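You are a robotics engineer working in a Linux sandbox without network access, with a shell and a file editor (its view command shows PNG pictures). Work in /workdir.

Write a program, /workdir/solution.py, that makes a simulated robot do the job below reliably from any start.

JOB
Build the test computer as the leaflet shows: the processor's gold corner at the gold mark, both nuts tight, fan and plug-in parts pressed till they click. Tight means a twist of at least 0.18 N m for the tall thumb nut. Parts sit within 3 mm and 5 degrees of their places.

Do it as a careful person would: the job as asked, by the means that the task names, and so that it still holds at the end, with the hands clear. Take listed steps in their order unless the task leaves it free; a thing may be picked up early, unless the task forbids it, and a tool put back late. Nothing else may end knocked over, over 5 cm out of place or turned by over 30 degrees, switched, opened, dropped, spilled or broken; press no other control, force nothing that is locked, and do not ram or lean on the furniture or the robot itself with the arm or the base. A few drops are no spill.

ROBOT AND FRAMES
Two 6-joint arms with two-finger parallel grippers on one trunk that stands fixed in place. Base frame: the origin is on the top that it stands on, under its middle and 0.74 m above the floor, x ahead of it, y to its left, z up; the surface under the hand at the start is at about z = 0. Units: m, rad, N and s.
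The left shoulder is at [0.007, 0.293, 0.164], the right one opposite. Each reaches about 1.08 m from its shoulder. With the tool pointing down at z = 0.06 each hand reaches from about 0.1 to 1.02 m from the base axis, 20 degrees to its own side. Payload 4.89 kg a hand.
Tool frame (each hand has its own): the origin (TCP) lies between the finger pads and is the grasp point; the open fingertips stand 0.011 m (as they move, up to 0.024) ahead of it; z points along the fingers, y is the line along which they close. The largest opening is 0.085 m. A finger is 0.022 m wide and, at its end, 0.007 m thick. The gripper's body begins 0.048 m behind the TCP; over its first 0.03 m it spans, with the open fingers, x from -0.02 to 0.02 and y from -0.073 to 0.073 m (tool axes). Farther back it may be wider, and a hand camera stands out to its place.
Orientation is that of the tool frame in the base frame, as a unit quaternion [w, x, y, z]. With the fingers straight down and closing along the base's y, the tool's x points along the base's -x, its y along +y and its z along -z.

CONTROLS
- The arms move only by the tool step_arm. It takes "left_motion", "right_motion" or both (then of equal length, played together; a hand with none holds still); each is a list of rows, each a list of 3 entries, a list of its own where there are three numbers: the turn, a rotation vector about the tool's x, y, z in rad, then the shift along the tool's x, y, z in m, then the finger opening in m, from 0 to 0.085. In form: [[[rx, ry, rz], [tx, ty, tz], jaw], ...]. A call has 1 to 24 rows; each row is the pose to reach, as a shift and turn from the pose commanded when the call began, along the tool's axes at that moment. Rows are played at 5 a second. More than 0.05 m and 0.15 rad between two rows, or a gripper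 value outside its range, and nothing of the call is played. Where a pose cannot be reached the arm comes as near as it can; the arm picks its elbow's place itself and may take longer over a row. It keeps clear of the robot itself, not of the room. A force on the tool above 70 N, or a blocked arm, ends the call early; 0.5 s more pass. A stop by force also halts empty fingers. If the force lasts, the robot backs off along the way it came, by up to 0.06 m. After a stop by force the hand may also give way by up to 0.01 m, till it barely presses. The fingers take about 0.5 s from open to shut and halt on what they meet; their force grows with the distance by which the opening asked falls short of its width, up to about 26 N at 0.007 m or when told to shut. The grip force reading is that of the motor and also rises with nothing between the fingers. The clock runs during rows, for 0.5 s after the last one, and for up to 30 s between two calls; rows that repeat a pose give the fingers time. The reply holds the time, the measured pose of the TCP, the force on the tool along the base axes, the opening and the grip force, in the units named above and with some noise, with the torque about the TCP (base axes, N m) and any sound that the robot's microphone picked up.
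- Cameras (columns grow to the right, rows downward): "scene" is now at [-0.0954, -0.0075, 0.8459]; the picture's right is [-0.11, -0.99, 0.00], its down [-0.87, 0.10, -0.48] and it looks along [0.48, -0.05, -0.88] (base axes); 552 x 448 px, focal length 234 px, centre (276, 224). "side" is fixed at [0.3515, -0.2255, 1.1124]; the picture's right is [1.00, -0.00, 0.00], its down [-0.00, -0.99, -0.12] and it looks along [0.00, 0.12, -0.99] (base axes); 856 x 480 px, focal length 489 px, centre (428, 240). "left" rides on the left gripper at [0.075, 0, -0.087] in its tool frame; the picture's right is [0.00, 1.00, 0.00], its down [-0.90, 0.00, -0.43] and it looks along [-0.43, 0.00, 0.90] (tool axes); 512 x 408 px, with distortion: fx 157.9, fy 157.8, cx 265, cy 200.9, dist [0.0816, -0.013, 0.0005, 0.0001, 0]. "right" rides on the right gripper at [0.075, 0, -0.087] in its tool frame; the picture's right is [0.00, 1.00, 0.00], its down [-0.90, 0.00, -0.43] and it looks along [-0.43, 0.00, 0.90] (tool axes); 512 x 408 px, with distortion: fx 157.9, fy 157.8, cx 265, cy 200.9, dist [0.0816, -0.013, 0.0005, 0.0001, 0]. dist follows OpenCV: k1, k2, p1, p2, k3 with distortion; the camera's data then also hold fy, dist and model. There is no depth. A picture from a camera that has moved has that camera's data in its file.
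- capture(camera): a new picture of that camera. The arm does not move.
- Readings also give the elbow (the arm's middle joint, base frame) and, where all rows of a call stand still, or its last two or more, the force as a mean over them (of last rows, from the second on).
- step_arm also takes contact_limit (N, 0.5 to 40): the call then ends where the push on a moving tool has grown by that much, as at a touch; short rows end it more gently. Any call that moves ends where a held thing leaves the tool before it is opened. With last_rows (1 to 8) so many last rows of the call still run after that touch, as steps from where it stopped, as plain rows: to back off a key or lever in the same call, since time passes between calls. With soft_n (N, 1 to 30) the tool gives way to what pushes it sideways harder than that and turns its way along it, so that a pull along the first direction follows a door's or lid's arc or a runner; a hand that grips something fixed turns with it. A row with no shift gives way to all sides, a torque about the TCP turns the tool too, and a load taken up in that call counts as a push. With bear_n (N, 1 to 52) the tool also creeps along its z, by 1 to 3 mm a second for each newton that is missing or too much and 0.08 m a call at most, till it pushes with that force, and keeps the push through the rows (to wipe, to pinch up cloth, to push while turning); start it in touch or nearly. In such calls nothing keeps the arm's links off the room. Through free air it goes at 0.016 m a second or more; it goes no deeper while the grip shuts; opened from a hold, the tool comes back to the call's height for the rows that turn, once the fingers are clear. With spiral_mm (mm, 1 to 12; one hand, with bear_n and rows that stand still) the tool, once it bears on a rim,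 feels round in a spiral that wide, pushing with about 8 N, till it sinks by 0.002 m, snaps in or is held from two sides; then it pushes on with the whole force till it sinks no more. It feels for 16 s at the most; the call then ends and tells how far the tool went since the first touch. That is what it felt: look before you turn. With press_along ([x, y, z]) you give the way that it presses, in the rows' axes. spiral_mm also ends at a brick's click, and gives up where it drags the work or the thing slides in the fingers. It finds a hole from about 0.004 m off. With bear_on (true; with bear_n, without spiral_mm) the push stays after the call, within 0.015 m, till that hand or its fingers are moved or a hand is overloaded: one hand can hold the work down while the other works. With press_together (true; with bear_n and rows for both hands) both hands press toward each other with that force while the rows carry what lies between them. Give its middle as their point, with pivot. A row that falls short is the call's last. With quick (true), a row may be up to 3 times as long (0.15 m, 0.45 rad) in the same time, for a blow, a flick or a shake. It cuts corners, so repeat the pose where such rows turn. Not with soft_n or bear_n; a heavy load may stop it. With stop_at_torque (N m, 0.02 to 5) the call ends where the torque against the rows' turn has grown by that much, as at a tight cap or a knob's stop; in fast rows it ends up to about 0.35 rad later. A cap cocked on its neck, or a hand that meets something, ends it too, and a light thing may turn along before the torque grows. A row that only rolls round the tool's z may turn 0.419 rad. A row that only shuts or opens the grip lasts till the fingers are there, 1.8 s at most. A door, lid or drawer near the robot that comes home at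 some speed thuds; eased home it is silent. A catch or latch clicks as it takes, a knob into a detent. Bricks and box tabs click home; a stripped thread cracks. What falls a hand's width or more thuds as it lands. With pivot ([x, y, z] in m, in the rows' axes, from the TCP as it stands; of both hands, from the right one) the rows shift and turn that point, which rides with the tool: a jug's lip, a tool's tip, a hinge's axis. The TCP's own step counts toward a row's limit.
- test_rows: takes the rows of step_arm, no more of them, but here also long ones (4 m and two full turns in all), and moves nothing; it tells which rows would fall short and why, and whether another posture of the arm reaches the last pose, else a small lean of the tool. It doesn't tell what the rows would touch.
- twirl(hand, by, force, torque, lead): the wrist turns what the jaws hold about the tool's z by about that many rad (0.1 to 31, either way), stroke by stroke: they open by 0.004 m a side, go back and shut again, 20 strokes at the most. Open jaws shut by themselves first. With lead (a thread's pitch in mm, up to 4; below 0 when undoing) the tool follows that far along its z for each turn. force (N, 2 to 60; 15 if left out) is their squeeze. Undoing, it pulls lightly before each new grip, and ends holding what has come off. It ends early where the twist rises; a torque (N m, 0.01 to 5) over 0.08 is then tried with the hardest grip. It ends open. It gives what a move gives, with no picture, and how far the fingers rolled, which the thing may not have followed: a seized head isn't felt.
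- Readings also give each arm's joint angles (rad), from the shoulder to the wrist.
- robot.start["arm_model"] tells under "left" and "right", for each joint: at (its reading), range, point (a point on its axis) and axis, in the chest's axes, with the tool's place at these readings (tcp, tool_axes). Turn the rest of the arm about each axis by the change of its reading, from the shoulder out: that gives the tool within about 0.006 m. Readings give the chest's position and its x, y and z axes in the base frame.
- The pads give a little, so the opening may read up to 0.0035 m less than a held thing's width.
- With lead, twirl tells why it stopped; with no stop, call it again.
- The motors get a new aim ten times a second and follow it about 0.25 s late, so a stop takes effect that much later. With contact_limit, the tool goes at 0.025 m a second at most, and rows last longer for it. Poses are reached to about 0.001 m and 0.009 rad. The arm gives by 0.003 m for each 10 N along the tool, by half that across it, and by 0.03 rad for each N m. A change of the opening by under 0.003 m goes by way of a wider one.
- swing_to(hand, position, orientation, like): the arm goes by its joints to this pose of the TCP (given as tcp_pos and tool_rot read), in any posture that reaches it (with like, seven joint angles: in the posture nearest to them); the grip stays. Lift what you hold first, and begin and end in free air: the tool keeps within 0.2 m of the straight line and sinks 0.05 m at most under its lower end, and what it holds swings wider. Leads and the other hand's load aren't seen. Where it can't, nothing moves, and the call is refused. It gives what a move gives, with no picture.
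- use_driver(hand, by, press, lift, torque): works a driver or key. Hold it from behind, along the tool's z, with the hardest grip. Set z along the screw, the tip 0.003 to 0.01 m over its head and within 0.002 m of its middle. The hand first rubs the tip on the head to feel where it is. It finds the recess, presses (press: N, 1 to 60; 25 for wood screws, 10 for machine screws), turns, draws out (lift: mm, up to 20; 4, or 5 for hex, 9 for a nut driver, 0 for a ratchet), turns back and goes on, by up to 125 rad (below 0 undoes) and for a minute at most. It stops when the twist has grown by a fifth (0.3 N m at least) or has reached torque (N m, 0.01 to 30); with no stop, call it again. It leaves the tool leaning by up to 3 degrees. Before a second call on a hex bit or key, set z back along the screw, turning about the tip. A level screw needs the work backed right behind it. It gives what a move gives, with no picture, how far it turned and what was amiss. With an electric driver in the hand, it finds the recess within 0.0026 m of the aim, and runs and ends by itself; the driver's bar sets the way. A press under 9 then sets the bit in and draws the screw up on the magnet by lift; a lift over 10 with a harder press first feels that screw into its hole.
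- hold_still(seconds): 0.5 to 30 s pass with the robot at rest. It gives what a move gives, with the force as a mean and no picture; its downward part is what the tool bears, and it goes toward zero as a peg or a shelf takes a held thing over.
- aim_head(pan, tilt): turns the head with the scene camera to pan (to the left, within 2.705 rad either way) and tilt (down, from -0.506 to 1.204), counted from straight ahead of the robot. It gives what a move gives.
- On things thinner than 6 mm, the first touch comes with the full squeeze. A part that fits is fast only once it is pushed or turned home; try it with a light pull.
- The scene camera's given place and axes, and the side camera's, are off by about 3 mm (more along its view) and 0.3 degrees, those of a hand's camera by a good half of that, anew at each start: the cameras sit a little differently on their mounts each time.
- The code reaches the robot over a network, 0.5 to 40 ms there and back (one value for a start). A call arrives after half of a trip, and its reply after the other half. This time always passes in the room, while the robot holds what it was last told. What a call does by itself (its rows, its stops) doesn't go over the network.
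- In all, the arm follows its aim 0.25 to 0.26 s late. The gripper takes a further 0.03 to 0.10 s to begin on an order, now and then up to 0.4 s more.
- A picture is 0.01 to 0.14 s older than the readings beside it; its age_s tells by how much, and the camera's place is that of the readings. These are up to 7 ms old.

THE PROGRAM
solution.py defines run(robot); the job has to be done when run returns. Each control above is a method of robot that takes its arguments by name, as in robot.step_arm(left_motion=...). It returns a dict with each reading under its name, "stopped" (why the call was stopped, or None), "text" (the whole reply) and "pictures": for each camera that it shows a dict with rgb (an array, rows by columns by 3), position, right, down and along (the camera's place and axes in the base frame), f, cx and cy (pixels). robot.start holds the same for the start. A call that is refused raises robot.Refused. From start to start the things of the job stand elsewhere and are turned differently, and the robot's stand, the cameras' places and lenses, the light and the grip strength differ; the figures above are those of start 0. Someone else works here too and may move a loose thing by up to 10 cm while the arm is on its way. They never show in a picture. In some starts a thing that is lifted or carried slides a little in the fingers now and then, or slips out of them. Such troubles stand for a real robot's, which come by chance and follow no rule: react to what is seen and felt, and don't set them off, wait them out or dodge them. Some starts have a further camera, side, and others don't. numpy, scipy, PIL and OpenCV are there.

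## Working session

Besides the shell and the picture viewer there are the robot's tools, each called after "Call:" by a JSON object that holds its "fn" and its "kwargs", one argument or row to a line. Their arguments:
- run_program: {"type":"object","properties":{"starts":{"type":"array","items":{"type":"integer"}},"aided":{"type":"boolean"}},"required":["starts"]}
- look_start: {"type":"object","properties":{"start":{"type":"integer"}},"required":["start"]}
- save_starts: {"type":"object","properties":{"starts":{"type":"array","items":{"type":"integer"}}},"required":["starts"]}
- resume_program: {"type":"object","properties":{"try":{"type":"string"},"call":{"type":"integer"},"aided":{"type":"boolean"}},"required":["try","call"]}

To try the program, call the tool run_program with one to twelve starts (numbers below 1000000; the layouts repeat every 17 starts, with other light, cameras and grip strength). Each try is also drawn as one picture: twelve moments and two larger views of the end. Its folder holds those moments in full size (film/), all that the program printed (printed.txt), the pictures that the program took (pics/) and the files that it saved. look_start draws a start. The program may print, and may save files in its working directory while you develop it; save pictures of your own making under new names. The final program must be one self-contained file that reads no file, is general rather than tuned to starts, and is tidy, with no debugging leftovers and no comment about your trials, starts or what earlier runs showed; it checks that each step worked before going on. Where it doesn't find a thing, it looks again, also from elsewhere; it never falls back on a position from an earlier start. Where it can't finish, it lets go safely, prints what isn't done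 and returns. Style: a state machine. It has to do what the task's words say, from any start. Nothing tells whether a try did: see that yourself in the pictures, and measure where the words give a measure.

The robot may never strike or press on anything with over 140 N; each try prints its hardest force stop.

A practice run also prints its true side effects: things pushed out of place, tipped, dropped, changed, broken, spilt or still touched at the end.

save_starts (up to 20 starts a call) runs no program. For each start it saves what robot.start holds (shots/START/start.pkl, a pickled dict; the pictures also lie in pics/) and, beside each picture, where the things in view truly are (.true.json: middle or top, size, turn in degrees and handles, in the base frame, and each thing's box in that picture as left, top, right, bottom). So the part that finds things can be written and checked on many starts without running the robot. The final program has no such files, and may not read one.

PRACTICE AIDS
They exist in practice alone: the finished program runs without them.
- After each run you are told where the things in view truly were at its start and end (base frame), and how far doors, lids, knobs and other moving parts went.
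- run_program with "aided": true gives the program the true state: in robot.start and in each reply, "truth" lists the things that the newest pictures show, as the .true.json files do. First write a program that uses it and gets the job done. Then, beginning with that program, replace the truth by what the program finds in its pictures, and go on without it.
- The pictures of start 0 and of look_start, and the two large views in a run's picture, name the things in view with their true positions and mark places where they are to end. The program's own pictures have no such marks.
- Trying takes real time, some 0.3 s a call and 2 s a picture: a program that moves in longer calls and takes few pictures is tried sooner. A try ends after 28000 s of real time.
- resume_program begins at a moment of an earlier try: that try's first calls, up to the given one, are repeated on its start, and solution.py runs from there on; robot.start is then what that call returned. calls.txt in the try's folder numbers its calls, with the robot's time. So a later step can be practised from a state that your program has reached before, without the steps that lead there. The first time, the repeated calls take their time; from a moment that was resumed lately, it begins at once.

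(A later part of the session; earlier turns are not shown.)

```bash
cd /workdir && cat src/f_find.py src/g_hand.py
```

```text
# ----------------------------------------------------------------------------
# Finding things
# ----------------------------------------------------------------------------

def middles_of(shape, poses):
    return poses[..., :3, :3] @ shape.middle + poses[..., :3, 3]


def likeness(shape, poses, views, blur=0.7, count=90, screens=None):
    """For each of many poses: how much the views look as if the shape were there. About 1 is a good likeness."""
    middles = middles_of(shape, poses)
    _, _, usual_length, usual_area = shape.sketch(np.argmax(abs(DIRECTIONS) @ (1 / shape.size)), count)
    evidence, weights = np.zeros(len(poses)), np.full(len(poses), 0.03)
    for view in views:
        distances = norm(middles - view.eye)
        chosen = np.nonzero((distances < 320 + max(shape.size)) & ((middles - view.eye) @ view.pose[:3, 2] > 0.45 * distances))[0]
        for some in np.array_split(chosen, len(chosen) // 500 + 1) if len(chosen) else []:
            local = (inverse(view.pose) @ poses[some])[:, :3].astype(np.float32)
            sights = np.einsum("ni,nij->nj", view.eye - middles[some], poses[some, :3, :3])
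            directions, which = np.unique(np.argmax(sights.astype(np.float32) @ DIRECTIONS.T, 1), return_inverse=True)
            points, colours, lengths, areas = (np.array(many)[which] for many in zip(*(shape.sketch(k, count) for k in directions)))
            spots, cells = view.cells(local[:, :, :3] @ points + local[:, :, 3:])
            shown = view.clear.take(cells)
            if screens is not None:
                spots_3d = (poses[some, :3, :3] @ points + poses[some, :3, 3:]).transpose(0, 2, 1)
                shown = shown * view.sees(spots_3d.reshape(-1, 3), screens).reshape(shown.shape)
            on_edges, on_faces, outside = (slice(0, count), slice(2 * count, 3 * count), slice(3 * count, None))
            along = (spots[:, count:2 * count] - spots[:, on_edges]) ** 2
            edges = (shown[:, on_edges] * (view.grain(blur).take(cells[:, on_edges]) * along.conj()).real / (abs(along) + 1e-6)).mean(1)
            faces, beside = ((shown[:, where] * view.colours.take(cells[:, where] * view.colours.shape[2] + colour)).mean(1, dtype=np.float32)
                             for where, colour in ((on_faces, colours), (outside, shape.colour)))
            edges_seen, faces_seen = shown[:, on_edges].mean(1), shown[:, on_faces].mean(1)
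            score = (1.6 * (edges - 0.1 * edges_seen) * np.sqrt(lengths / usual_length)
                     + (faces - 0.45 * faces_seen - 0.4 * beside) * np.sqrt(areas / usual_area))
            weight = (200 / distances[some]) ** 2 * edges_seen
            evidence[some] += weight * np.maximum(score, 0.3 * score)
            weights[some] += weight * edges_seen
    return evidence / weights


def jiggled(poses, pivot, slack, axes=SAME[:3, :3]):
    """Each pose shifted and turned by chance about its own pivot point, along the given axes."""
    steps = CHANCE.normal(size=(len(poses), 2, 3)) * np.reshape(slack, (2, 3)) * CHANCE.uniform(0.1, 1.3, (len(poses), 2, 1))
    moved = poses.copy()
    moved[:, :3, :3] = Rotation.from_rotvec(steps[:, 1] @ axes.T, degrees=True).as_matrix() @ poses[:, :3, :3]
    moved[:, :3, 3] += (poses[:, :3, :3] - moved[:, :3, :3]) @ pivot + steps[:, 0] @ axes.T
    return moved


def climb(shape, crowds, views, slack, cost=None, pivot=None, axes=SAME[:3, :3]):
    """Improve rival crowds of poses by ever smaller chance steps, dropping the worse crowds on the way.

    Returns pairs of a merit (the likeness less the cost) and a pose, the best first.
    """
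    pivot = shape.middle if pivot is None else pivot
    for scale, blur, count, keep, rivals in ((1, 2.2, 36, 24, 10), (0.6, 1.2, 60, 16, 5), (0.25, 0.7, 90, 8, 5)):
        young = np.array(crowds)
        crowds, scores = young[:, :0], np.zeros((len(young), 0))
        for generation in range(5):
            flat = young.reshape(-1, 4, 4)
            merit = likeness(shape, flat, views, blur, count) - (cost(flat) if cost else 0)
            crowds, scores = np.concatenate([crowds, young], 1), np.c_[scores, merit.reshape(len(young), -1)]
            best = np.arange(len(young))[:, None], np.argsort(-scores, 1)[:, :keep]
            crowds, scores = crowds[best], scores[best]
            parents = crowds[:, np.arange(120 + 500 // len(crowds)) % crowds.shape[1]]
            young = jiggled(parents.reshape(-1, 4, 4), pivot, np.multiply(slack, scale * 0.85 ** generation), axes).reshape(parents.shape)
        middles = middles_of(shape, crowds[:, 0])
        outdone = ((norm(middles[:, None] - middles) < 12) & (scores[:, 0] > scores[:, :1])).sum(1)
        leading = np.argsort(0.15 * outdone ** 2 - scores[:, 0])[:rivals]
        crowds, scores = crowds[leading], scores[leading]
    return list(zip(scores[:, 0], crowds[:, 0]))


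class Floor:
    """A map of how high the known things reach, in cells of 2 mm."""

    def __init__(self, things):
        self.heights = np.zeros((800, 800), np.float32)
        for corners in sorted(things.corners(), key=lambda corners: corners[:, 2].max()):
            if corners[:, 2].min() < 58 and corners[:, 2].max() > 0:
                outline = cv2.convexHull((corners[:, 1::-1] / 2 + 400).round().astype(np.int32))
                cv2.fillConvexPoly(self.heights, outline, corners[:, 2].max())
        self.heights = cv2.erode(self.heights, np.ones((3, 3)))

    def under(self, x, y):
        return self.heights[tuple(np.clip(value / 2 + 400.5, 0, 799).astype(np.int32) for value in (x, y))]

    def sunk(self, shape, poses):
        """How far the shape would have to rise to rest on the things."""
        hull = shape.edges[::len(shape.edges) // 100 + 1, :3].T.astype(np.float32)
        x, y, z = np.moveaxis(poses[:, :3, :3].astype(np.float32) @ hull + poses[:, :3, 3:].astype(np.float32), 1, 0)
        return (self.under(x, y) - z).max(1)


def toppling(design, poses):
    """What speaks against poses in which the part would fall over."""
    return 0 if design.rolls else 0.5 * np.clip(design.leanings(poses).min(-1) / 40 - 1, 0, 1)


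def search(design, views, things, places, usual, cost):
    """The likeliest poses of a part that lies at one of the places, each with its merit.

    usual: the likeliest of its ways to rest; cost: gives what else speaks against poses.
    """
    shape, floor = design.shape, Floor(things)
    places = places[floor.under(places[:, 0], places[:, 1]) < 90]
    middles = places + (floor.under(places[:, 0], places[:, 1]) + 0.6 * min(shape.size))[:, None] * Z
    hints, witnesses = np.zeros((2, len(places))), np.zeros(len(places))
    for view in views:
        busy = np.minimum(1, 6 * cv2.blur(abs(view.grain(0.7)), (21, 21)))
        tinted = np.minimum(1, 2 * cv2.blur(view.colours[..., shape.colour].astype(np.float32), (11, 11)))
        layers = np.dstack([busy * tinted, view.clear, cv2.erode(view.clear, np.ones((15, 15)))]).astype(np.float32)
        values, distances = view.sample(layers, view.project(middles)).T, norm(middles - view.eye)
        hints += values[:2] * (200 / distances) ** 3
        witnesses += values[2] * (distances < 320 + max(shape.size))
    odds = ((hints[0] / (hints[1] + 0.1)) ** 2 + 1e-4) * np.where(witnesses > 1.5, 1, 1e-6)  # in one view alone, flat things deceive
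    count = 15000 + 3 * len(places)

    shares = np.where(np.arange(len(design.rests)) == usual, 1, 0.3)
    poses = np.array(design.rests)[CHANCE.choice(len(shares), count, p=shares / shares.sum())]
    tilts = CHANCE.normal(size=(count, 3)) * (1, 1, 0) * CHANCE.choice((0, 0, 10, 30), (count, 1))
    spins = Rotation.from_rotvec(CHANCE.uniform(0, 360, (count, 1)) * Z, degrees=True) * Rotation.from_rotvec(tilts, degrees=True)
    poses[:, :3, :3] = spins.as_matrix() @ poses[:, :3, :3]
    poses[:, :3, 3] = places[CHANCE.choice(len(places), count, p=odds / odds.sum())] - poses[:, :3, :3] @ shape.middle
    poses[:, :2, 3] += CHANCE.uniform(-2.5, 2.5, (count, 2))
    poses[:, 2, 3] += np.concatenate([floor.sunk(shape, some) for some in np.array_split(poses, count // 2000)])

    scores, middles, crowds = likeness(shape, poses, views, 2.2, 20) - cost(poses, 2.2), middles_of(shape, poses), []
    for _ in range(6 + min(20, len(places) // 200)):
        near = np.nonzero(norm(middles - middles[np.argmax(scores)]) < 6 + 0.15 * max(shape.size))[0]
        crowds.append(poses[np.resize(near[np.argsort(-scores[near])], 100)])
        scores[near] -= 0.25

    def oddness(poses):
        aloft = np.maximum(middles_of(shape, poses)[:, 2] - 30, 0)
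        return 0.05 * np.clip(abs(floor.sunk(shape, poses)) - 0.7, 0, 8) + 0.006 * aloft + toppling(design, poses) + cost(poses, 1.2)

    return climb(shape, crowds, views, (4, 4, 4, 10, 10, 10), oddness)


def best_of(shape, poses, views):
    """The likeness and the pose of the likeliest among many."""
    scores = likeness(shape, np.array(poses), views, 2.2, 120)
    return scores.max(), poses[np.argmax(scores)]


def sharpness(shape, pose, views, screens):
    """The share of sharp edges in the half of the shape that has fewest; chance likenesses rest on one side."""
    points, _, _, lengths, clarity, places = map(np.concatenate, zip(*(trace(view, shape, pose, 1.5, screens) for view in views)))
    sharp, whole = lengths * (clarity * np.exp(-0.5 * (places / 0.7) ** 2)).max(1), lengths.sum() + 1
    halves = np.c_[points > shape.middle, points <= shape.middle]
    return ((sharp @ halves + 0.1 * sharp.sum()) / (lengths @ halves + 0.1 * whole)).min()


def goldness(pose, views):
    """How yellow the processor's gold corner would be at this pose."""
    colours = [view.sample(view.rgb, view.project(carry(pose, GOLD_CORNER))).mean(0) / view.hand.white + 0.05 for view in views]
    return sum(np.log(red / blue) for red, _, blue in colours)


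def legibility(shape, pose, views, screens):
    """Above 0 where the views show print at the places that this pose gives it, below 0 where those are plain."""
    score = 0.0
    for (grid, normal), view in itertools.product(shape.prints, views):
        grid = carry(pose, grid)
        facing = unit(view.eye - grid.mean((0, 1))) @ pose[:3, :3] @ normal
        seen = view.sees(grid.reshape(-1, 3), screens).reshape(grid.shape[:2])
        colours = np.where(seen[..., None], np.log(view.sample(view.rgb, view.project(grid)) + 15), np.nan)
        bends = np.concatenate([norm(one[:-4] - 2 * one[2:-2] + one[4:]).ravel() for one in (colours, colours.swapaxes(0, 1))])
        if facing > 0.15 and np.isfinite(bends).sum() > 10:
            score += facing * seen.mean() * np.clip(np.nanmean(bends) / 0.1 - 1.8, -1, 1)
    return score


def levelled(design, pose):
    """The pose turned about its top till the part would rest on level ground."""
    up = pose[:3, :3] @ max((rest[2, :3] for rest in design.rests), key=lambda up: up @ pose[2, :3])
    top = carry(pose, design.middle) + up * (abs(up @ pose[:3, :3]) @ design.size) / 2
    return shift(*top) @ turn(unit(np.cross(up, Z)), np.degrees(np.arccos(min(1, up[2])))) @ shift(*-top) @ pose


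def grid_of(middle, half_x, half_y):
    return np.array([(middle[0] + x, middle[1] + y, 0) for x in spread(-half_x, half_x, 5) for y in spread(-half_y, half_y, 5)])


# ----------------------------------------------------------------------------
# The robot
# ----------------------------------------------------------------------------

STIFFNESS = 3.6  # N for each mm that the arm gives
UNSTICKING = np.array([0.25, 0.25, 0.25, 0.6, 0.6, 0.6])  # degrees by which each joint surely moves
SIGNS = np.array(list(itertools.product((-1, 1), repeat=6)))


class Arm:
    """The kinematics of one arm."""

    def __init__(self, model, chest):
        self.moving = [k for k, axis in enumerate(model["axis"]) if any(axis)]
        self.rest = np.array(model["at"])[self.moving]
        self.limits = np.array(model["range"])[self.moving]
        self.points = carry(chest, 1000 * np.array(model["point"])[self.moving])
        self.axes = unit(np.array(model["axis"])[self.moving] @ chest[:3, :3].T)
        tool_axes = Rotation.from_matrix(np.array(model["tool_axes"]).T).as_matrix()
        self.tool = chest @ frame(tool_axes, 1000 * np.array(model["tcp"]))

        foot, shoulder, elbow, wrist, middle, flange = self.points
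        across, along = unit(shoulder - foot), self.tool[:3, 2]
        hinge = flange - 100 * along
        # Foot, shoulder, upper arm, elbow, forearm, its end and three wrist housings, each with the last joint that moves it.
        links = [(0, foot - 164 * Z, foot + 70 * Z, 62, across), (0, foot, shoulder + 65 * across, 58, Z),
                 (1, shoulder, elbow + 131 * across, 48, across), (2, elbow - 35 * across, elbow + 195 * across, 55, elbow - wrist),
                 (2, elbow, wrist, 44, across), (2, wrist - 62 * across, wrist + 50 * across, 62, elbow - wrist),
                 (3, wrist, middle, 42, self.axes[4]),
                 (3, middle + 0.55 * (middle - hinge), hinge, 40, across), (4, hinge - 55 * along, flange, 40, self.axes[4])]
        self.link_joints = [link[0] for link in links]
        self.link_boxes = total(beam(start, end, half, half, y_hint=hint) for _, start, end, half, hint in links)

    def motions(self, joints):
        """How the part of the arm beyond each joint has moved from the rest pose."""
        poses = [SAME]
        for angle, point, axis in zip(joints - self.rest, self.points, self.axes):
            rot = cv2.Rodrigues(angle * axis)[0]
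            poses.append(poses[-1] @ frame(rot, point - rot @ point))
        return np.array(poses[1:])

    def forward(self, joints):
        return self.motions(joints)[-1] @ self.tool

    def links(self, joints):
        return self.link_boxes.at(self.motions(joints)[self.link_joints])

    def allows(self, joints):
        inside = (joints > self.limits[:, 0] + 0.08).all() and (joints < self.limits[:, 1] - 0.08).all()
        return inside and 0.4 < joints[2] < 2.69 and 0.4 < joints[4] < np.pi - 0.4

    def solve(self, goal, joints=None):
        """The joints for a pose, near the given ones or in the elbow-up posture; None if it is out of easy reach."""
        afresh = joints is None
        if afresh:
            x, y, _ = goal[:3, 3] - 240 * goal[:3, 2] - self.points[0]
            if np.hypot(x, y) < 150:
                return None
            joints = np.array([self.axes[0, 2] * np.arctan2(y, x) - np.arcsin(134 / np.hypot(x, y)), 0.2, 1.9, 2.1, 1.57, 0])
            joints[5] = (self.axes[5] @ self.tool[:3, 2]) * np.radians(untwist(inverse(self.forward(joints)) @ goal)[5])
        for _ in range(30):
            motions = self.motions(joints)
            tool = motions[-1] @ self.tool
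            error = np.r_[(goal[:3, 3] - tool[:3, 3]) / 300, cv2.Rodrigues(goal[:3, :3] @ tool[:3, :3].T)[0].ravel()]
            if norm(error) < 1e-3:
                if afresh:
                    joints[5] = (joints[5] + np.pi) % (2 * np.pi) - np.pi
                return joints if self.allows(joints) else None
            axes = np.einsum("nij,nj->ni", motions[:, :3, :3], self.axes)
            points = np.einsum("nij,nj->ni", motions[:, :3, :3], self.points) + motions[:, :3, 3]
            slopes = np.c_[np.cross(axes, tool[:3, 3] - points) / 300, axes].T
            step = np.linalg.solve(slopes.T @ slopes + 1e-4 * np.eye(len(joints)), slopes.T @ error)
            joints = joints + step * min(1, 0.5 / abs(step).max())
        return None

    def swing(self, start, end, step=46.0):
        """Rows, as joints, that turn all joints evenly from start to end."""
        probes = [self.forward(start + (end - start) * share) for share in np.linspace(0, 1, 7)]
        distance, angle = np.max([apart(one, two) for one, two in zip(probes, probes[1:])], 0)
        count = int(np.ceil(6 * max(distance / step, angle / 8.2, 0.1)))
        return [start + (end - start) * k / count for k in range(1, count + 1)]

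    def line(self, start, goal):
        """The joints along a straight line from a posture to a pose, or None."""
        path, tool = [start], self.forward(start)
        for pose in straight(tool, goal, 35) if apart(tool, goal)[0] > 8 else []:
            path.append(self.solve(pose, path[-1]))
            if path[-1] is None:
                return None
        return path


class Hand:
    """One arm with its gripper and camera."""

    def __init__(self, rig, side, start):
        self.rig, self.side = rig, side
        self.sign = 1 if side == "left" else -1
        chest = frame(np.array(start["chest axes"]).T, 1000 * np.array(start["chest position"]))
        self.arm = Arm(start["arm_model"][side], chest)
        self.read(start)
        self.aim, self.jaw = self.tool, min(self.opening, WIDE)
        self.mount = MOUNT
        self.white = None     # how the kitting board's grey looks to its camera
        self.camera_biases = []
        self.part = None      # what it holds,
        self.carried = None   # that part's pose in the tool's frame,
        self.grip = None      # and the grip that it took
        self.home = shift(300, 360 * self.sign, 280) @ DOWN
        self.home_joints = self.arm.solve(self.home)
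        self.home_body = self.arm.links(self.home_joints) + hand_boxes(WIDE).at(self.home)

    def read(self, reply):
        w, x, y, z = reply[self.side + "_tool_rot"]
        self.tool = frame(Rotation.from_quat([x, y, z, w]).as_matrix(), 1000 * np.array(reply[self.side + "_tcp_pos"]))
        self.opening = 1000 * reply[self.side + "_opening"]
        self.force = np.array(reply.get(self.side + "_mean force", reply[self.side + "_force"]))
        self.torque = np.array(reply[self.side + "_torque"])
        self.joints = np.array(reply[self.side + "_joint angles"])[self.arm.moving]

    @property
    def other(self):
        return self.rig.right if self is self.rig.left else self.rig.left

    @property
    def holding(self):
        return self.part is not None and self.opening > 0.7

    def pinches(self, grip):
        """Whether the opening is what this grip should give."""
        return self.opening > 0.7 and abs(self.opening - grip.width) < 3.6

    @property
    def load(self):
        """The pose of the part that it holds."""
        return self.tool @ self.carried

    def gripper(self, opening=None):
        """The gripper and its load, in the tool's frame."""
        boxes = hand_boxes(round(min(WIDE, self.opening if opening is None else opening), 1))
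        return boxes + self.part.design.shape.boxes.at(self.carried) if self.part else boxes

    def body(self):
        return self.arm.links(self.joints) + self.gripper().at(self.tool)

    def rows(self, poses):
        steps = [untwist(inverse(self.aim) @ pose) for pose in poses]
        return [[np.radians(step[3:]).tolist(), (step[:3] / 1000).tolist(), self.jaw / 1000] for step in steps]

    def play(self, poses, **options):
        """Pass through the poses, one a row. Returns why the arm stopped, or None."""
        for first in range(0, len(poses), 24):
            some = poses[first:first + 24]
            reply = self.rig.call("step_arm", **{self.side + "_motion": self.rows(some)}, **options)
            stopped = reply["stopped"] or ("out of reach" if "out of reach" in reply["text"] else None)
            if stopped:
                self.aim = nearest_between(self.aim, some[-1], self.tool) if "row's line" in stopped else self.tool
                return stopped
            distance, angle = apart(self.tool, some[-1])
            self.aim = self.tool if norm(self.force) < 3 and (distance > 3 or angle > 1.5) else some[-1]
        return None

    def move(self, goal, step=45.0, wait=0, **options):
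        """Go straight to a pose."""
        return self.play(straight(self.aim, goal, step) + [goal] * wait, **options)

    def offset(self, goal, points):
        """How far the tool's points are, along each axis, from where a pose has them."""
        return abs(carry(self.tool, points) - carry(goal, points)).max(0)

    def settle(self, goal, points, tolerance):
        """Bring the tool's points to where a pose has them.

        The joints stick and can't make very small steps, so each try begins with a step aside.
        """
        self.move(goal, 8, wait=1)
        errors, here = [], self.arm.forward(self.joints)
        steps = [difference(self.arm.forward(self.joints + np.radians(signs * UNSTICKING)), here) for signs in SIGNS]
        steps = sorted((step for step in steps if 0 < step[2] < 6), key=lambda step: norm(step[:2]))[:6]
        for attempt, step in enumerate(2 * steps):
            if (self.offset(goal, points) < np.multiply(tolerance, 1 + attempt / 10)).all():
                break
            errors.append(difference(self.aim, self.tool))
            aim = nudged(goal, np.sum(errors, 0) / (len(errors) + 2))
            self.play([nudged(aim, step)] * 2 + [aim] * 2)

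    def lift(self, height, step=10.0, **options):
        return self.move(raised(self.aim, height), step, **options)

    def advance(self, distance, step=10.0, **options):
        return self.move(self.aim @ shift(0, 0, distance), step, **options)

    def roll(self, angle, **options):
        """Turn about the tool's z by so many radians."""
        count = int(np.ceil(abs(angle) / 0.41))
        return self.play([self.aim @ turn(Z, np.degrees(angle * k / count)) for k in range(1, count + 1)], **options)

    def bear(self, force, sways=(0, 0, 0), **options):
        """Press straight down with a force, which stays after the call; sway sideways by so much, row by row."""
        along = unit(np.cross(self.aim[:3, 1], Z))
        rows = self.rows([shift(*sway * along) @ self.aim for sway in sways])
        reply = self.rig.call("step_arm", **{self.side + "_motion": rows}, bear_n=force, press_along=(-self.aim[2, :3]).tolist(), **options)
        if reply["stopped"]:
            self.aim = self.tool
        else:
            line = self.tool if options else self.aim
            self.aim = raised(line, self.tool[2, 3] - line[2, 3] - reply[self.side + "_force"][2] / STIFFNESS)

    def draw(self, goal, axes):
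        """Creep along some of the base's axes till the tool is level with a pose, however much the arm gives."""
        for _ in range(4):
            rest = (goal - self.tool)[:3, 3] * axes
            if norm(rest) < 0.4 or self.move(shift(*rest) @ self.aim, 1.5, wait=1, contact_limit=5):
                break

    def ease(self):
        """Take the push off."""
        if self.tool[2, 3] - self.aim[2, 3] > 0.7:
            self.lift(self.tool[2, 3] - self.aim[2, 3] - 0.4, 3)

    def set_jaw(self, opening):
        self.jaw = float(np.clip(opening, 0, WIDE))
        self.play([self.aim] * 2)

    def take(self, part, grip, pose):
        """Note that the fingers have shut on a part at a pose; they draw it to their middle."""
        slip = untwist(inverse(self.tool) @ pose @ grip.pose) * (1, 0, 1, 0, 1, 0)
        self.part, self.grip, self.carried = part, grip, twist(slip) @ inverse(grip.pose)

    def present_grip(self):
        return Grip(inverse(self.carried), self.grip.width, self.grip.core, self.grip.bite, taken=True)

    def let_go(self, opening, distance=45):
        self.set_jaw(opening)
        self.part = None
        self.advance(-distance)

    def look(self):
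        picture = self.rig.robot.capture(camera=self.side)["pictures"][self.side]
        # The picture's own pose is the steadier reading, but has a constant offset from the tool's.
        stated = picture_pose(picture) @ inverse(MOUNT)
        self.camera_biases.append(difference(self.tool, stated))
        tool = nudged(stated, np.median(self.camera_biases, 0))
        return View(picture, self, tool, self.other.arm.links(self.other.joints) + self.arm.links(self.joints)[:4])


def picture_pose(picture):
    axes = np.column_stack([picture["right"], picture["down"], picture["along"]])
    return frame(Rotation.from_matrix(axes).as_matrix(), 1000 * np.asarray(picture["position"]))


def straight(start, goal, step=45.0):
    """Rows along the straight line from start to goal."""
    six = difference(goal, start)
    count = int(max(1, np.ceil(norm(six[:3]) / step - 1e-6), np.ceil(norm(six[3:]) / 8.2)))
    return [nudged(start, six * k / count) for k in range(1, count + 1)]


def nearest_between(start, end, pose):
    six = difference(end, start)
    return nudged(start, six * np.clip(difference(pose, start)[:3] @ six[:3] / (six[:3] @ six[:3] + 1e-6), 0, 1))


class Rig:
    """The robot with its two hands."""

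    def __init__(self, robot):
        self.robot = robot
        self.left, self.right = self.hands = [Hand(self, side, robot.start) for side in ("left", "right")]
        self.heard = ""

    def call(self, control, **arguments):
        reply = getattr(self.robot, control)(**arguments)
        for hand in self.hands:
            hand.read(reply)
        self.heard += str(reply.get("heard") or "")
        return reply
```

```bash
cd /workdir && cat src/h_plan.py
```

```text
# ----------------------------------------------------------------------------
# What stands where, and the ways round it
# ----------------------------------------------------------------------------

MAINBOARD, KIT, LEAFLET, PINS = mainboard_shape(), kit_shape(), leaflet_shape(), pins_shape()
LOOSE_LAYER = block((-200, 900), (-900, 900), (0, 50))


class Trouble(Exception):
    """A step has not worked."""


class Bench:
    """What is known about the things on the bench."""

    def __init__(self):
        self.kit = self.board = self.leaflet = None
        self.parts = parts_list()

    def fixed(self):
        boxes = MAST
        if self.kit is not None:
            boxes += (BENCH + KIT.boxes).at(self.kit) + MAINBOARD.boxes.at(self.board)
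        if self.leaflet is not None:
            boxes += (LEAFLET.boxes.at(LEAN) + block((70, 195), around(0, 420), (0, 120))).at(self.leaflet)
        return boxes

    def ground(self):
        """What nothing can sink into."""
        return (BENCH[:1] + KIT.boxes[:1]).at(self.kit) + MAINBOARD.boxes[:1].at(self.board)

    def things(self, *without):
        """All that is known to stand about."""
        return self.fixed() + total(part.boxes for part in self.parts if part.pose is not None and part not in without)

    def move_board(self, board):
        for part in self.parts:
            if part.fitted:
                part.pose = board @ inverse(self.board) @ part.pose
        self.board = board

    def stowed(self, part, pose):
        """Whether a part at this pose is in its holder."""
        return part.holder is not None and max(apart(pose, self.kit @ part.holder)) < 6

    def places(self):
        places = carry(self.kit, grid_of((0, 0), 290, 550))
        return places[places[:, 0] > 20]

    def slots_near(self, part):
        """Poses in its holder or its socket that a part may have fallen into."""
        slots = [self.kit @ part.holder] if part.holder is not None else []
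        slots += [raised(self.seats(part)[0], 5)] * (part.design.fastening == CLICKED)
        return [slot for slot in slots if norm(carry(slot, part.design.middle) - part.middle) < 60]

    def seats(self, part):
        return [self.board @ part.seat @ spin for spin in part.design.turns]

    def seat_near(self, part, pose):
        return min(self.seats(part), key=lambda seat: apart(seat, pose)[1])

    def astray(self, part):
        """How far the top of a part is beside its place, and how far above or below it."""
        way = carry(part.pose, part.design.crown) - carry(self.seat_near(part, part.pose), part.design.crown)
        return norm(way[:, :2]).max(), max(way[:, 2].max(), -way[:, 2].min() - 1.2 * (part.design.fastening == CLICKED))

    def sits_right(self, part):
        """Whether a part is at its place. One that can be pressed is first held to a finer measure than is needed."""
        beside, above = self.astray(part)
        spare = max(0, 1.2 - 0.6 * part.thumbings) if part.design.fastening == CLICKED else 0
        return beside < part.design.leeway - spare and above < 2.8 - spare


def clearance(hand, joints, gripper, obstacles):
    """How near the arm, with the gripper's boxes, comes to the obstacles or to its own foot."""
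    links = hand.arm.links(joints)
    gripper = gripper.at(hand.arm.forward(joints))
    return min((links[2:] + gripper).gap(obstacles), (links[7:] + gripper).gap(links[:3]) - 10)


def explore(first, last, passable):
    """Stops on a way between two postures, found by chance steps from both ends; or None."""
    trees = [[first]], [[last]]
    for attempt in range(700):
        mine, theirs = trees[attempt % 2], trees[1 - attempt % 2]
        path = mine[int(len(mine) * np.sqrt(CHANCE.random()))]
        step = path[-1] + CHANCE.normal(size=6) * CHANCE.uniform(0.05, 0.4) * (1, 0.7, 1, 1.3, 1, 1)
        if passable(path[-1], step):
            mine.append(path + [step])
            nearest = min(theirs, key=lambda other: norm(other[-1] - step))
            if passable(step, nearest[-1]):
                stops, short = (mine[-1] + nearest[::-1])[::-1 if attempt % 2 else 1], [first]
                while len(stops) > 1:
                    stops = stops[next((k for k in range(len(stops) - 1, 1, -1) if passable(stops[0], stops[k])), 1):]
                    short.append(stops[0])
                return short
    return None


def route(hand, goal, things, opening=None, inventive=True):
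    """Rows that take the hand to a pose without touching anything, if possible up, across and down; or None."""
    arm = hand.arm
    first, last = arm.solve(hand.aim, hand.joints), arm.solve(goal)
    if last is None:
        return None
    first = hand.joints if first is None else first
    gripper = hand.gripper() + (Boxes() if opening is None else hand.gripper(opening))
    near = things + hand.other.body()
    ends = [(obstacles, [clearance(hand, joints, gripper, obstacles) for joints in (first, last)]) for obstacles in (near, LOOSE_LAYER)]

    def free(joints):
        """The hand may be close to things only near the ends of its way."""
        away = norm(arm.forward(joints)[:3, 3] - [hand.aim[:3, 3], goal[:3, 3]])
        return all(clearance(hand, joints, gripper, obstacles) > min(13, *(np.array(rooms) - 2 + slope * np.maximum(away - slack, 0)))
                   for (obstacles, rooms), slack, slope in zip(ends, (45, 15), (0.15, 0.4)))

    def passable(start, end):
        return arm.allows(end) and all(map(free, arm.swing(start, end, 18)[::-1]))

    for height in (0, 110, 150, 200, 260, 330):
        top, over = (raised(pose, max(0, height - pose[2, 3])) for pose in (hand.aim, goal))
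        rise, sink = arm.line(first, top), arm.line(last, over)
        if rise and sink and passable(rise[-1], sink[-1]) and all(map(free, rise + sink)):
            across = arm.swing(rise[-1], sink[-1])
            path = rise[1:] + rise[1:][-1:] + across + sink[:0:-1] + [last] * (len(sink) > 1)
            return [arm.forward(joints) for joints in path[:-1]] + [goal]
    stops = explore(first, last, passable) if inventive else None
    return stops and [arm.forward(joints) for start, end in zip(stops, stops[1:]) for joints in arm.swing(start, end, 30) + [end]][:-1] + [goal]


def overhead(point, yaw, forward=0.0, sideways=0.0):
    """The tool pointing down, with its camera above the given point, or that far behind or beside it."""
    return shift(*point) @ turn(Z, yaw) @ shift(75 - forward, sideways, 0) @ DOWN


def viewpoints(hand, bench, part):
    """Two nearby poses from which the hand's camera sees a part well, from its two long sides."""
    point, top = part.middle, part.top
    things, gripper = bench.things() + hand.other.home_body, hand.gripper(WIDE)
    screens = things[things.distances(np.array([point]))[0] > 12]
    best, best_cost = None, np.inf
    for yaw, lift, forward, offset in itertools.product(range(0, 360, 30), (45, 70, 100), (25, -15), (0, -45, 45)):
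        cost = 0.5 * lift + 0.3 * abs(offset) + 0.15 * abs(forward - 25)
        poses = [overhead((*point[:2], top + lift), yaw, forward, offset + side) for side in (-60, 60)]
        cost += 0.06 * apart(poses[0], hand.aim)[1] + 0.25 * abs(poses[0][:3, 1] @ part.pose[:3, :3]) @ part.design.size
        if cost > best_cost or any(screens.crossed(np.array([point]), (pose @ hand.mount)[:3, 3]).any() for pose in poses):
            continue
        if all(gripper.at(pose).gap(things) > 14 for pose in poses):
            joints = [hand.arm.solve(pose) for pose in poses]
            if all(one is not None and clearance(hand, one, gripper, things) > 14 for one in joints):
                if abs(joints[0][5] - joints[1][5]) < 1.5:
                    best, best_cost = poses, cost
    return best and sorted(best, key=lambda pose: apart(pose, hand.aim)[0])


def watchpoints(hand, bench, moves, dips, distances):
    """Poses from which a hand with shut fingers sees the other one's load from the side; the best first.

    moves: where the other hand is going to be meanwhile.
    """
    holder, things = hand.other, bench.things()
    point, size = holder.load[:3, 3], holder.part.design.size
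    near = things + total(holder.gripper().at(pose) + holder.arm.links(holder.joints).at(shift(*(pose - holder.tool)[:3, 3]))
                          for pose in [holder.tool] + moves)
    screens = things + (knuckles(holder.opening) + PALM + CAMERA_BODY).at(holder.tool)
    own = unit(point - (holder.tool @ holder.mount)[:3, 3])
    options = []
    for bearing, dip, distance in itertools.product(range(0, 360, 15), dips, distances):
        camera = shift(*point) @ turn(Z, bearing) @ turn(Y, 90 + dip) @ shift(0, 0, -distance)
        sight = camera[:3, 2]
        if not screens.crossed(np.array([point]), camera[:3, 3]).any():
            broadside = abs(sight @ holder.load[:3, :3]) @ unit(1 / size)
            cost = distance / 30 + dip / 40 + 4 * abs(sight @ own) - 2 * broadside + 1.5 * hand.sign * sight[1]
            for roll, askance in itertools.product(range(0, 360, 45), (15, 32)):
                pose = camera @ turn(Z, roll) @ turn(X, -askance) @ inverse(MOUNT)
                options.append((cost + askance / 40 + 0.008 * apart(pose, hand.aim)[1], pose))
    for _, pose in sorted(options, key=lambda option: option[0]):
        gripper = hand_boxes(0).at(pose)
        on_own_side = hand.sign * (carry(pose, -200 * Z) - carry(holder.tool, -200 * Z))[1] > 60
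        if on_own_side and gripper.gap(LOOSE_LAYER) > 6 and gripper.gap(near) > 14:
            joints = hand.arm.solve(pose)
            if joints is not None and clearance(hand, joints, hand_boxes(0), near) > 14:
                yield pose


class Reach:
    """A grip that a hand can take, or leave, on a part at a pose."""

    def __init__(self, hand, grip, pose, opening, cost):
        self.hand, self.grip, self.opening, self.cost = hand, grip, opening, cost
        self.pose, self.tool = pose, pose @ grip.pose


def swept(opening, width):
    """The room that the gripper needs to come in, shut and go."""
    return hand_boxes(opening) + hand_boxes(opening).at(shift(0, 0, -22)) + hand_boxes(width)[:6]


def fits_part(design, grip, opening):
    body = design.shape.boxes.at(inverse(grip.pose))
    rest = body[design.shape.boxes.distances(np.array([grip.core]))[0] > 0]
    return swept(opening, round(grip.width + 1.5, 1)).gap(rest) > 0.2 and hand_boxes(grip.width)[6:].gap(body) > 1.5


def opening_for(design, grip, pose, things):
    """The cost and the size of the best opening that there is room for round a grip; or None."""
    tool = pose @ grip.pose
    near, options = things.near(tool[:3, 3], 220), []
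    for spare in (16, 10, 6, 3.5):
        opening = min(WIDE, grip.width + spare)
        room = swept(opening, grip.width).at(tool).gap(near, far=5.0)
        if room > -1.8 if grip.taken else room > 0.3 and fits_part(design, grip, opening):
            options.append((4 / (max(room, 0) + 0.7) + 12 / (opening - grip.width) - 10 * min(room, 0), opening))
    return min(options, default=None)


def reach_for(hand, design, grip, pose, things, known):
    """The Reach for a grip; None if it can't be had."""
    tool = pose @ grip.pose
    slant = np.degrees(np.arccos(np.clip(-tool[2, 2], -1, 1)))
    if slant > 56 + 8 * grip.taken:
        return None
    key = (id(grip), id(pose))
    if key not in known:
        known[key] = opening_for(design, grip, pose, things)
    if known[key] is None:
        return None
    cost, opening = known[key]
    joints = hand.arm.solve(tool)
    if joints is None or hand.arm.solve(raised(tool, 50), joints) is None or hand.arm.solve(tool @ shift(0, 0, -45)) is None:
        return None
    links = hand.arm.links(joints)
    front = links[7:] + hand_boxes(opening).at(tool)
    if min(links[2:].gap(things), front.gap(links[:3]) - 10, (links + front).gap(hand.other.home_body) - 15) < 10 - 5 * grip.taken:
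        return None
    cost += 0.05 * slant + 0.004 * abs(tool[1, 3] - 250 * hand.sign) + 0.1 * abs(joints[5])
    return Reach(hand, grip, pose, opening, cost)


def reaches(hands, design, grips, poses, things, wanted):
    """The cheapest ways to hold a part at one of the poses."""
    found, known = [], {}
    for grip in grips:
        if len(found) >= wanted and grip.cost > sorted(way.grip.cost + way.cost for way in found)[wanted - 1] - 1.5:
            break
        ways = (reach_for(hand, design, grip, pose, things, known) for hand in hands for pose in poses)
        found += [way for way in ways if way]
    return sorted(found, key=lambda way: way.grip.cost + way.cost)


def plan_direct(hands, bench, part, pose, grips):
    """The best pair of a Reach at the part and a Reach at its seat with one and the same grip, or None."""
    things, seats, known = bench.things(part), bench.seats(part), {}
    best, best_cost = None, np.inf
    for grip in grips:
        if grip.cost + 3 > best_cost:
            break
        if (seats[0] @ grip.pose)[2, 2] > -0.55:
            continue
        for hand in hands:
            pick = reach_for(hand, part.design, grip, pose, things, known)
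            for seat in seats if pick and grip.cost + pick.cost + 1.5 < best_cost else []:
                put = reach_for(hand, part.design, grip, seat, things, known)
                if put and grip.cost + pick.cost + put.cost < best_cost:
                    best, best_cost = (pick, put), grip.cost + pick.cost + put.cost
    return best, best_cost


def clear_spots(hand, bench):
    """Poses in which a hand can leave its load to rest with nothing else near; the handiest first."""
    design, things = hand.part.design, bench.things()
    floor, places = Floor(things), carry(bench.kit, grid_of((20, 200 * hand.sign), 240, 330))[::7]
    offsets = spread(-1, 1, 0.15) * max(design.size) / 2
    for margin, (rest, yaw) in itertools.product((1 + 70 / max(design.size), 1 + 25 / max(design.size)), resting_ways(hand)):
        heights = np.array([floor.under(places[:, 0] + x, places[:, 1] + y) for x in margin * offsets for y in margin * offsets])
        level = (np.ptp(heights, axis=0) < 1) & (heights[0] < 10)
        nearest = sorted(places[level] + heights[0, level, None] * Z, key=lambda place: norm(place - (420, 200 * hand.sign, 0)))
        pose = turn(Z, yaw) @ rest
        low = design.shape.boxes.at(pose).bounds()[0][:, 2].min()
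        for place in nearest[:60:12]:
            spot = shift(*place - carry(pose, design.middle) * (1, 1, 0) - low * Z) @ pose
            tool = spot @ inverse(hand.carried)
            joints = hand.arm.solve(tool)
            if joints is not None and hand.gripper().at(tool).gap(things) > -2:
                if clearance(hand, joints, hand.gripper().at(shift(0, 0, -20)), things + hand.other.home_body) > 8:
                    yield spot
                    break


def drags(bench, part):
    """Level steps by which a part can be drawn, those that leave it most room first."""
    boxes, things = part.boxes.at(shift(0, 0, 3)), bench.things(part)
    things = things[things.bounds()[1][:, 2] > boxes.bounds()[0][:, 2].min()]
    steps = [carry(turn(Z, bearing), (length, 0, 0)) for bearing in range(0, 360, 30) for length in (15, 30, 50)]
    rooms = [[boxes.at(shift(*share * step)).gap(things) for share in (0, 0.3, 0.6, 1)] for step in steps]
    merits = [room[-1] + 3 * min(0, min(room[1:]) - min(room[0], 0)) + CHANCE.uniform(0, 4) for room in rooms]
    return [steps[k] for k in np.argsort(merits)[::-1]]


def resting_ways(hand):
    """The ways that the load may rest, with the tool at least partly above it, each turned several ways.

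    If there is none, the load is tilted and will settle when it is let go.
    """
    def pointing(rest):
        return (rest @ inverse(hand.carried))[:3, 2]

    design = hand.part.design
    spins = [turn(Z, angle) for angle in range(0, 360, 15)] if design.rolls else design.turns
    rests = [min((rest @ spin for spin in spins), key=lambda rest: pointing(rest)[2]) for rest in design.rests + [UPRIGHT]]
    best = min(rests, key=lambda rest: pointing(rest)[2])
    tilted = turn(unit(np.cross(Z, pointing(best))), np.degrees(np.arccos(np.clip(-pointing(best)[2], -1, 1))) - 45) @ best
    return itertools.product([rest for rest in rests if pointing(rest)[2] < -0.5] or [tilted], (0, 90, 180, 270, 45, 135, 225, 315))


def hands_clear(design, giver, taker, opening):
    """How much room the two grippers leave each other when both are on a part."""
    held = swept(min(WIDE, giver.width + 8), giver.width).at(giver.pose)
    return held.gap(swept(opening, taker.width).at(taker.pose), far=6.0)


def meeting(bench, giver, give, taker, take):
    """A pose in free air at which both hands can hold the part."""
    things = bench.things() + LOOSE_LAYER
    one, two = give.pose[:3, 2], take.pose[:3, 2]
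    across = unit(one - two)
    down = unit(one + two) if norm(one + two) > 0.3 else give.pose[:3, 0]
    local = axes_from(-down, -giver.sign * across)
    centre = (give.pose[:3, 3] + take.pose[:3, 3]) / 2
    usual = itertools.product((330, 400), (170, 240), (0, -25, 25, 180), (0, -25, 25), [0])
    face_to_face = itertools.product((400,), (310,), (0, 90, 180, 270), (-40, 40), (0, -15, 15))
    best, best_cost = None, np.inf
    for x, z, pitch, yaw, roll in usual if one @ two > -0.8 else face_to_face:
        pose = shift(x, 0, z) @ turn(Z, yaw) @ turn(X, roll) @ turn(Y, pitch) @ inverse(frame(local, centre))
        joints = [hand.arm.solve(pose @ grip.pose) for hand, grip in ((giver, give), (taker, take))]
        if joints[0] is None or joints[1] is None:
            continue
        cost = sum(abs(own[4] - np.pi / 2) + 0.3 * abs(own[3] - 2.1) for own in joints) + 0.002 * z
        if cost < best_cost:
            back = [hand.arm.solve(pose @ grip.pose @ shift(0, 0, -70), own) for hand, grip, own in zip((giver, taker), (give, take), joints)]
            cases = [(hand, own, hand.other.arm.links(joints[1 - k])) for k, hand in enumerate((giver, taker)) for own in (joints[k], back[k])]
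            if all(own is not None and clearance(hand, own, hand_boxes(WIDE), things + other) > 15 for hand, own, other in cases):
                best, best_cost = pose, cost
    return best


def plan_handover(picks, bench, part):
    """A Reach at the part, a Reach at its seat for the other hand, and a pose to pass it on; or None."""
    design, things = part.design, bench.things(part)
    upright = [grip for grip in design.grips if grip.pose[2, 2] < -0.99]
    hands = {pick.hand.other for pick in picks}
    puts = reaches(hands, design, upright, bench.seats(part), things, 150)
    pairs = sorted(((pick.grip.cost + pick.cost + put.grip.cost + put.cost, pick, put) for pick in picks for put in puts
                    if put.hand is not pick.hand and pick.grip.pose[:3, 2] @ put.grip.pose[:3, 2] < 0.4), key=lambda pair: pair[0])
    usable, rooms = [], {}
    for cost, pick, put in pairs:
        if usable and cost > min(usable, key=lambda pair: pair[0])[0] + 1:
            break
        key = (id(pick.grip), id(put.grip))
        if key not in rooms:
            rooms[key] = hands_clear(design, pick.grip, put.grip, min(WIDE, put.grip.width + 10))
        if rooms[key] > 1.5:
            usable.append((cost + 8 / rooms[key], pick, put))
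    for cost, pick, put in sorted(usable, key=lambda pair: pair[0])[:12]:
        pose = meeting(bench, pick.hand, pick.grip, put.hand, put.grip)
        if pose is not None:
            return (pick, put, pose), cost
    return None, np.inf
```

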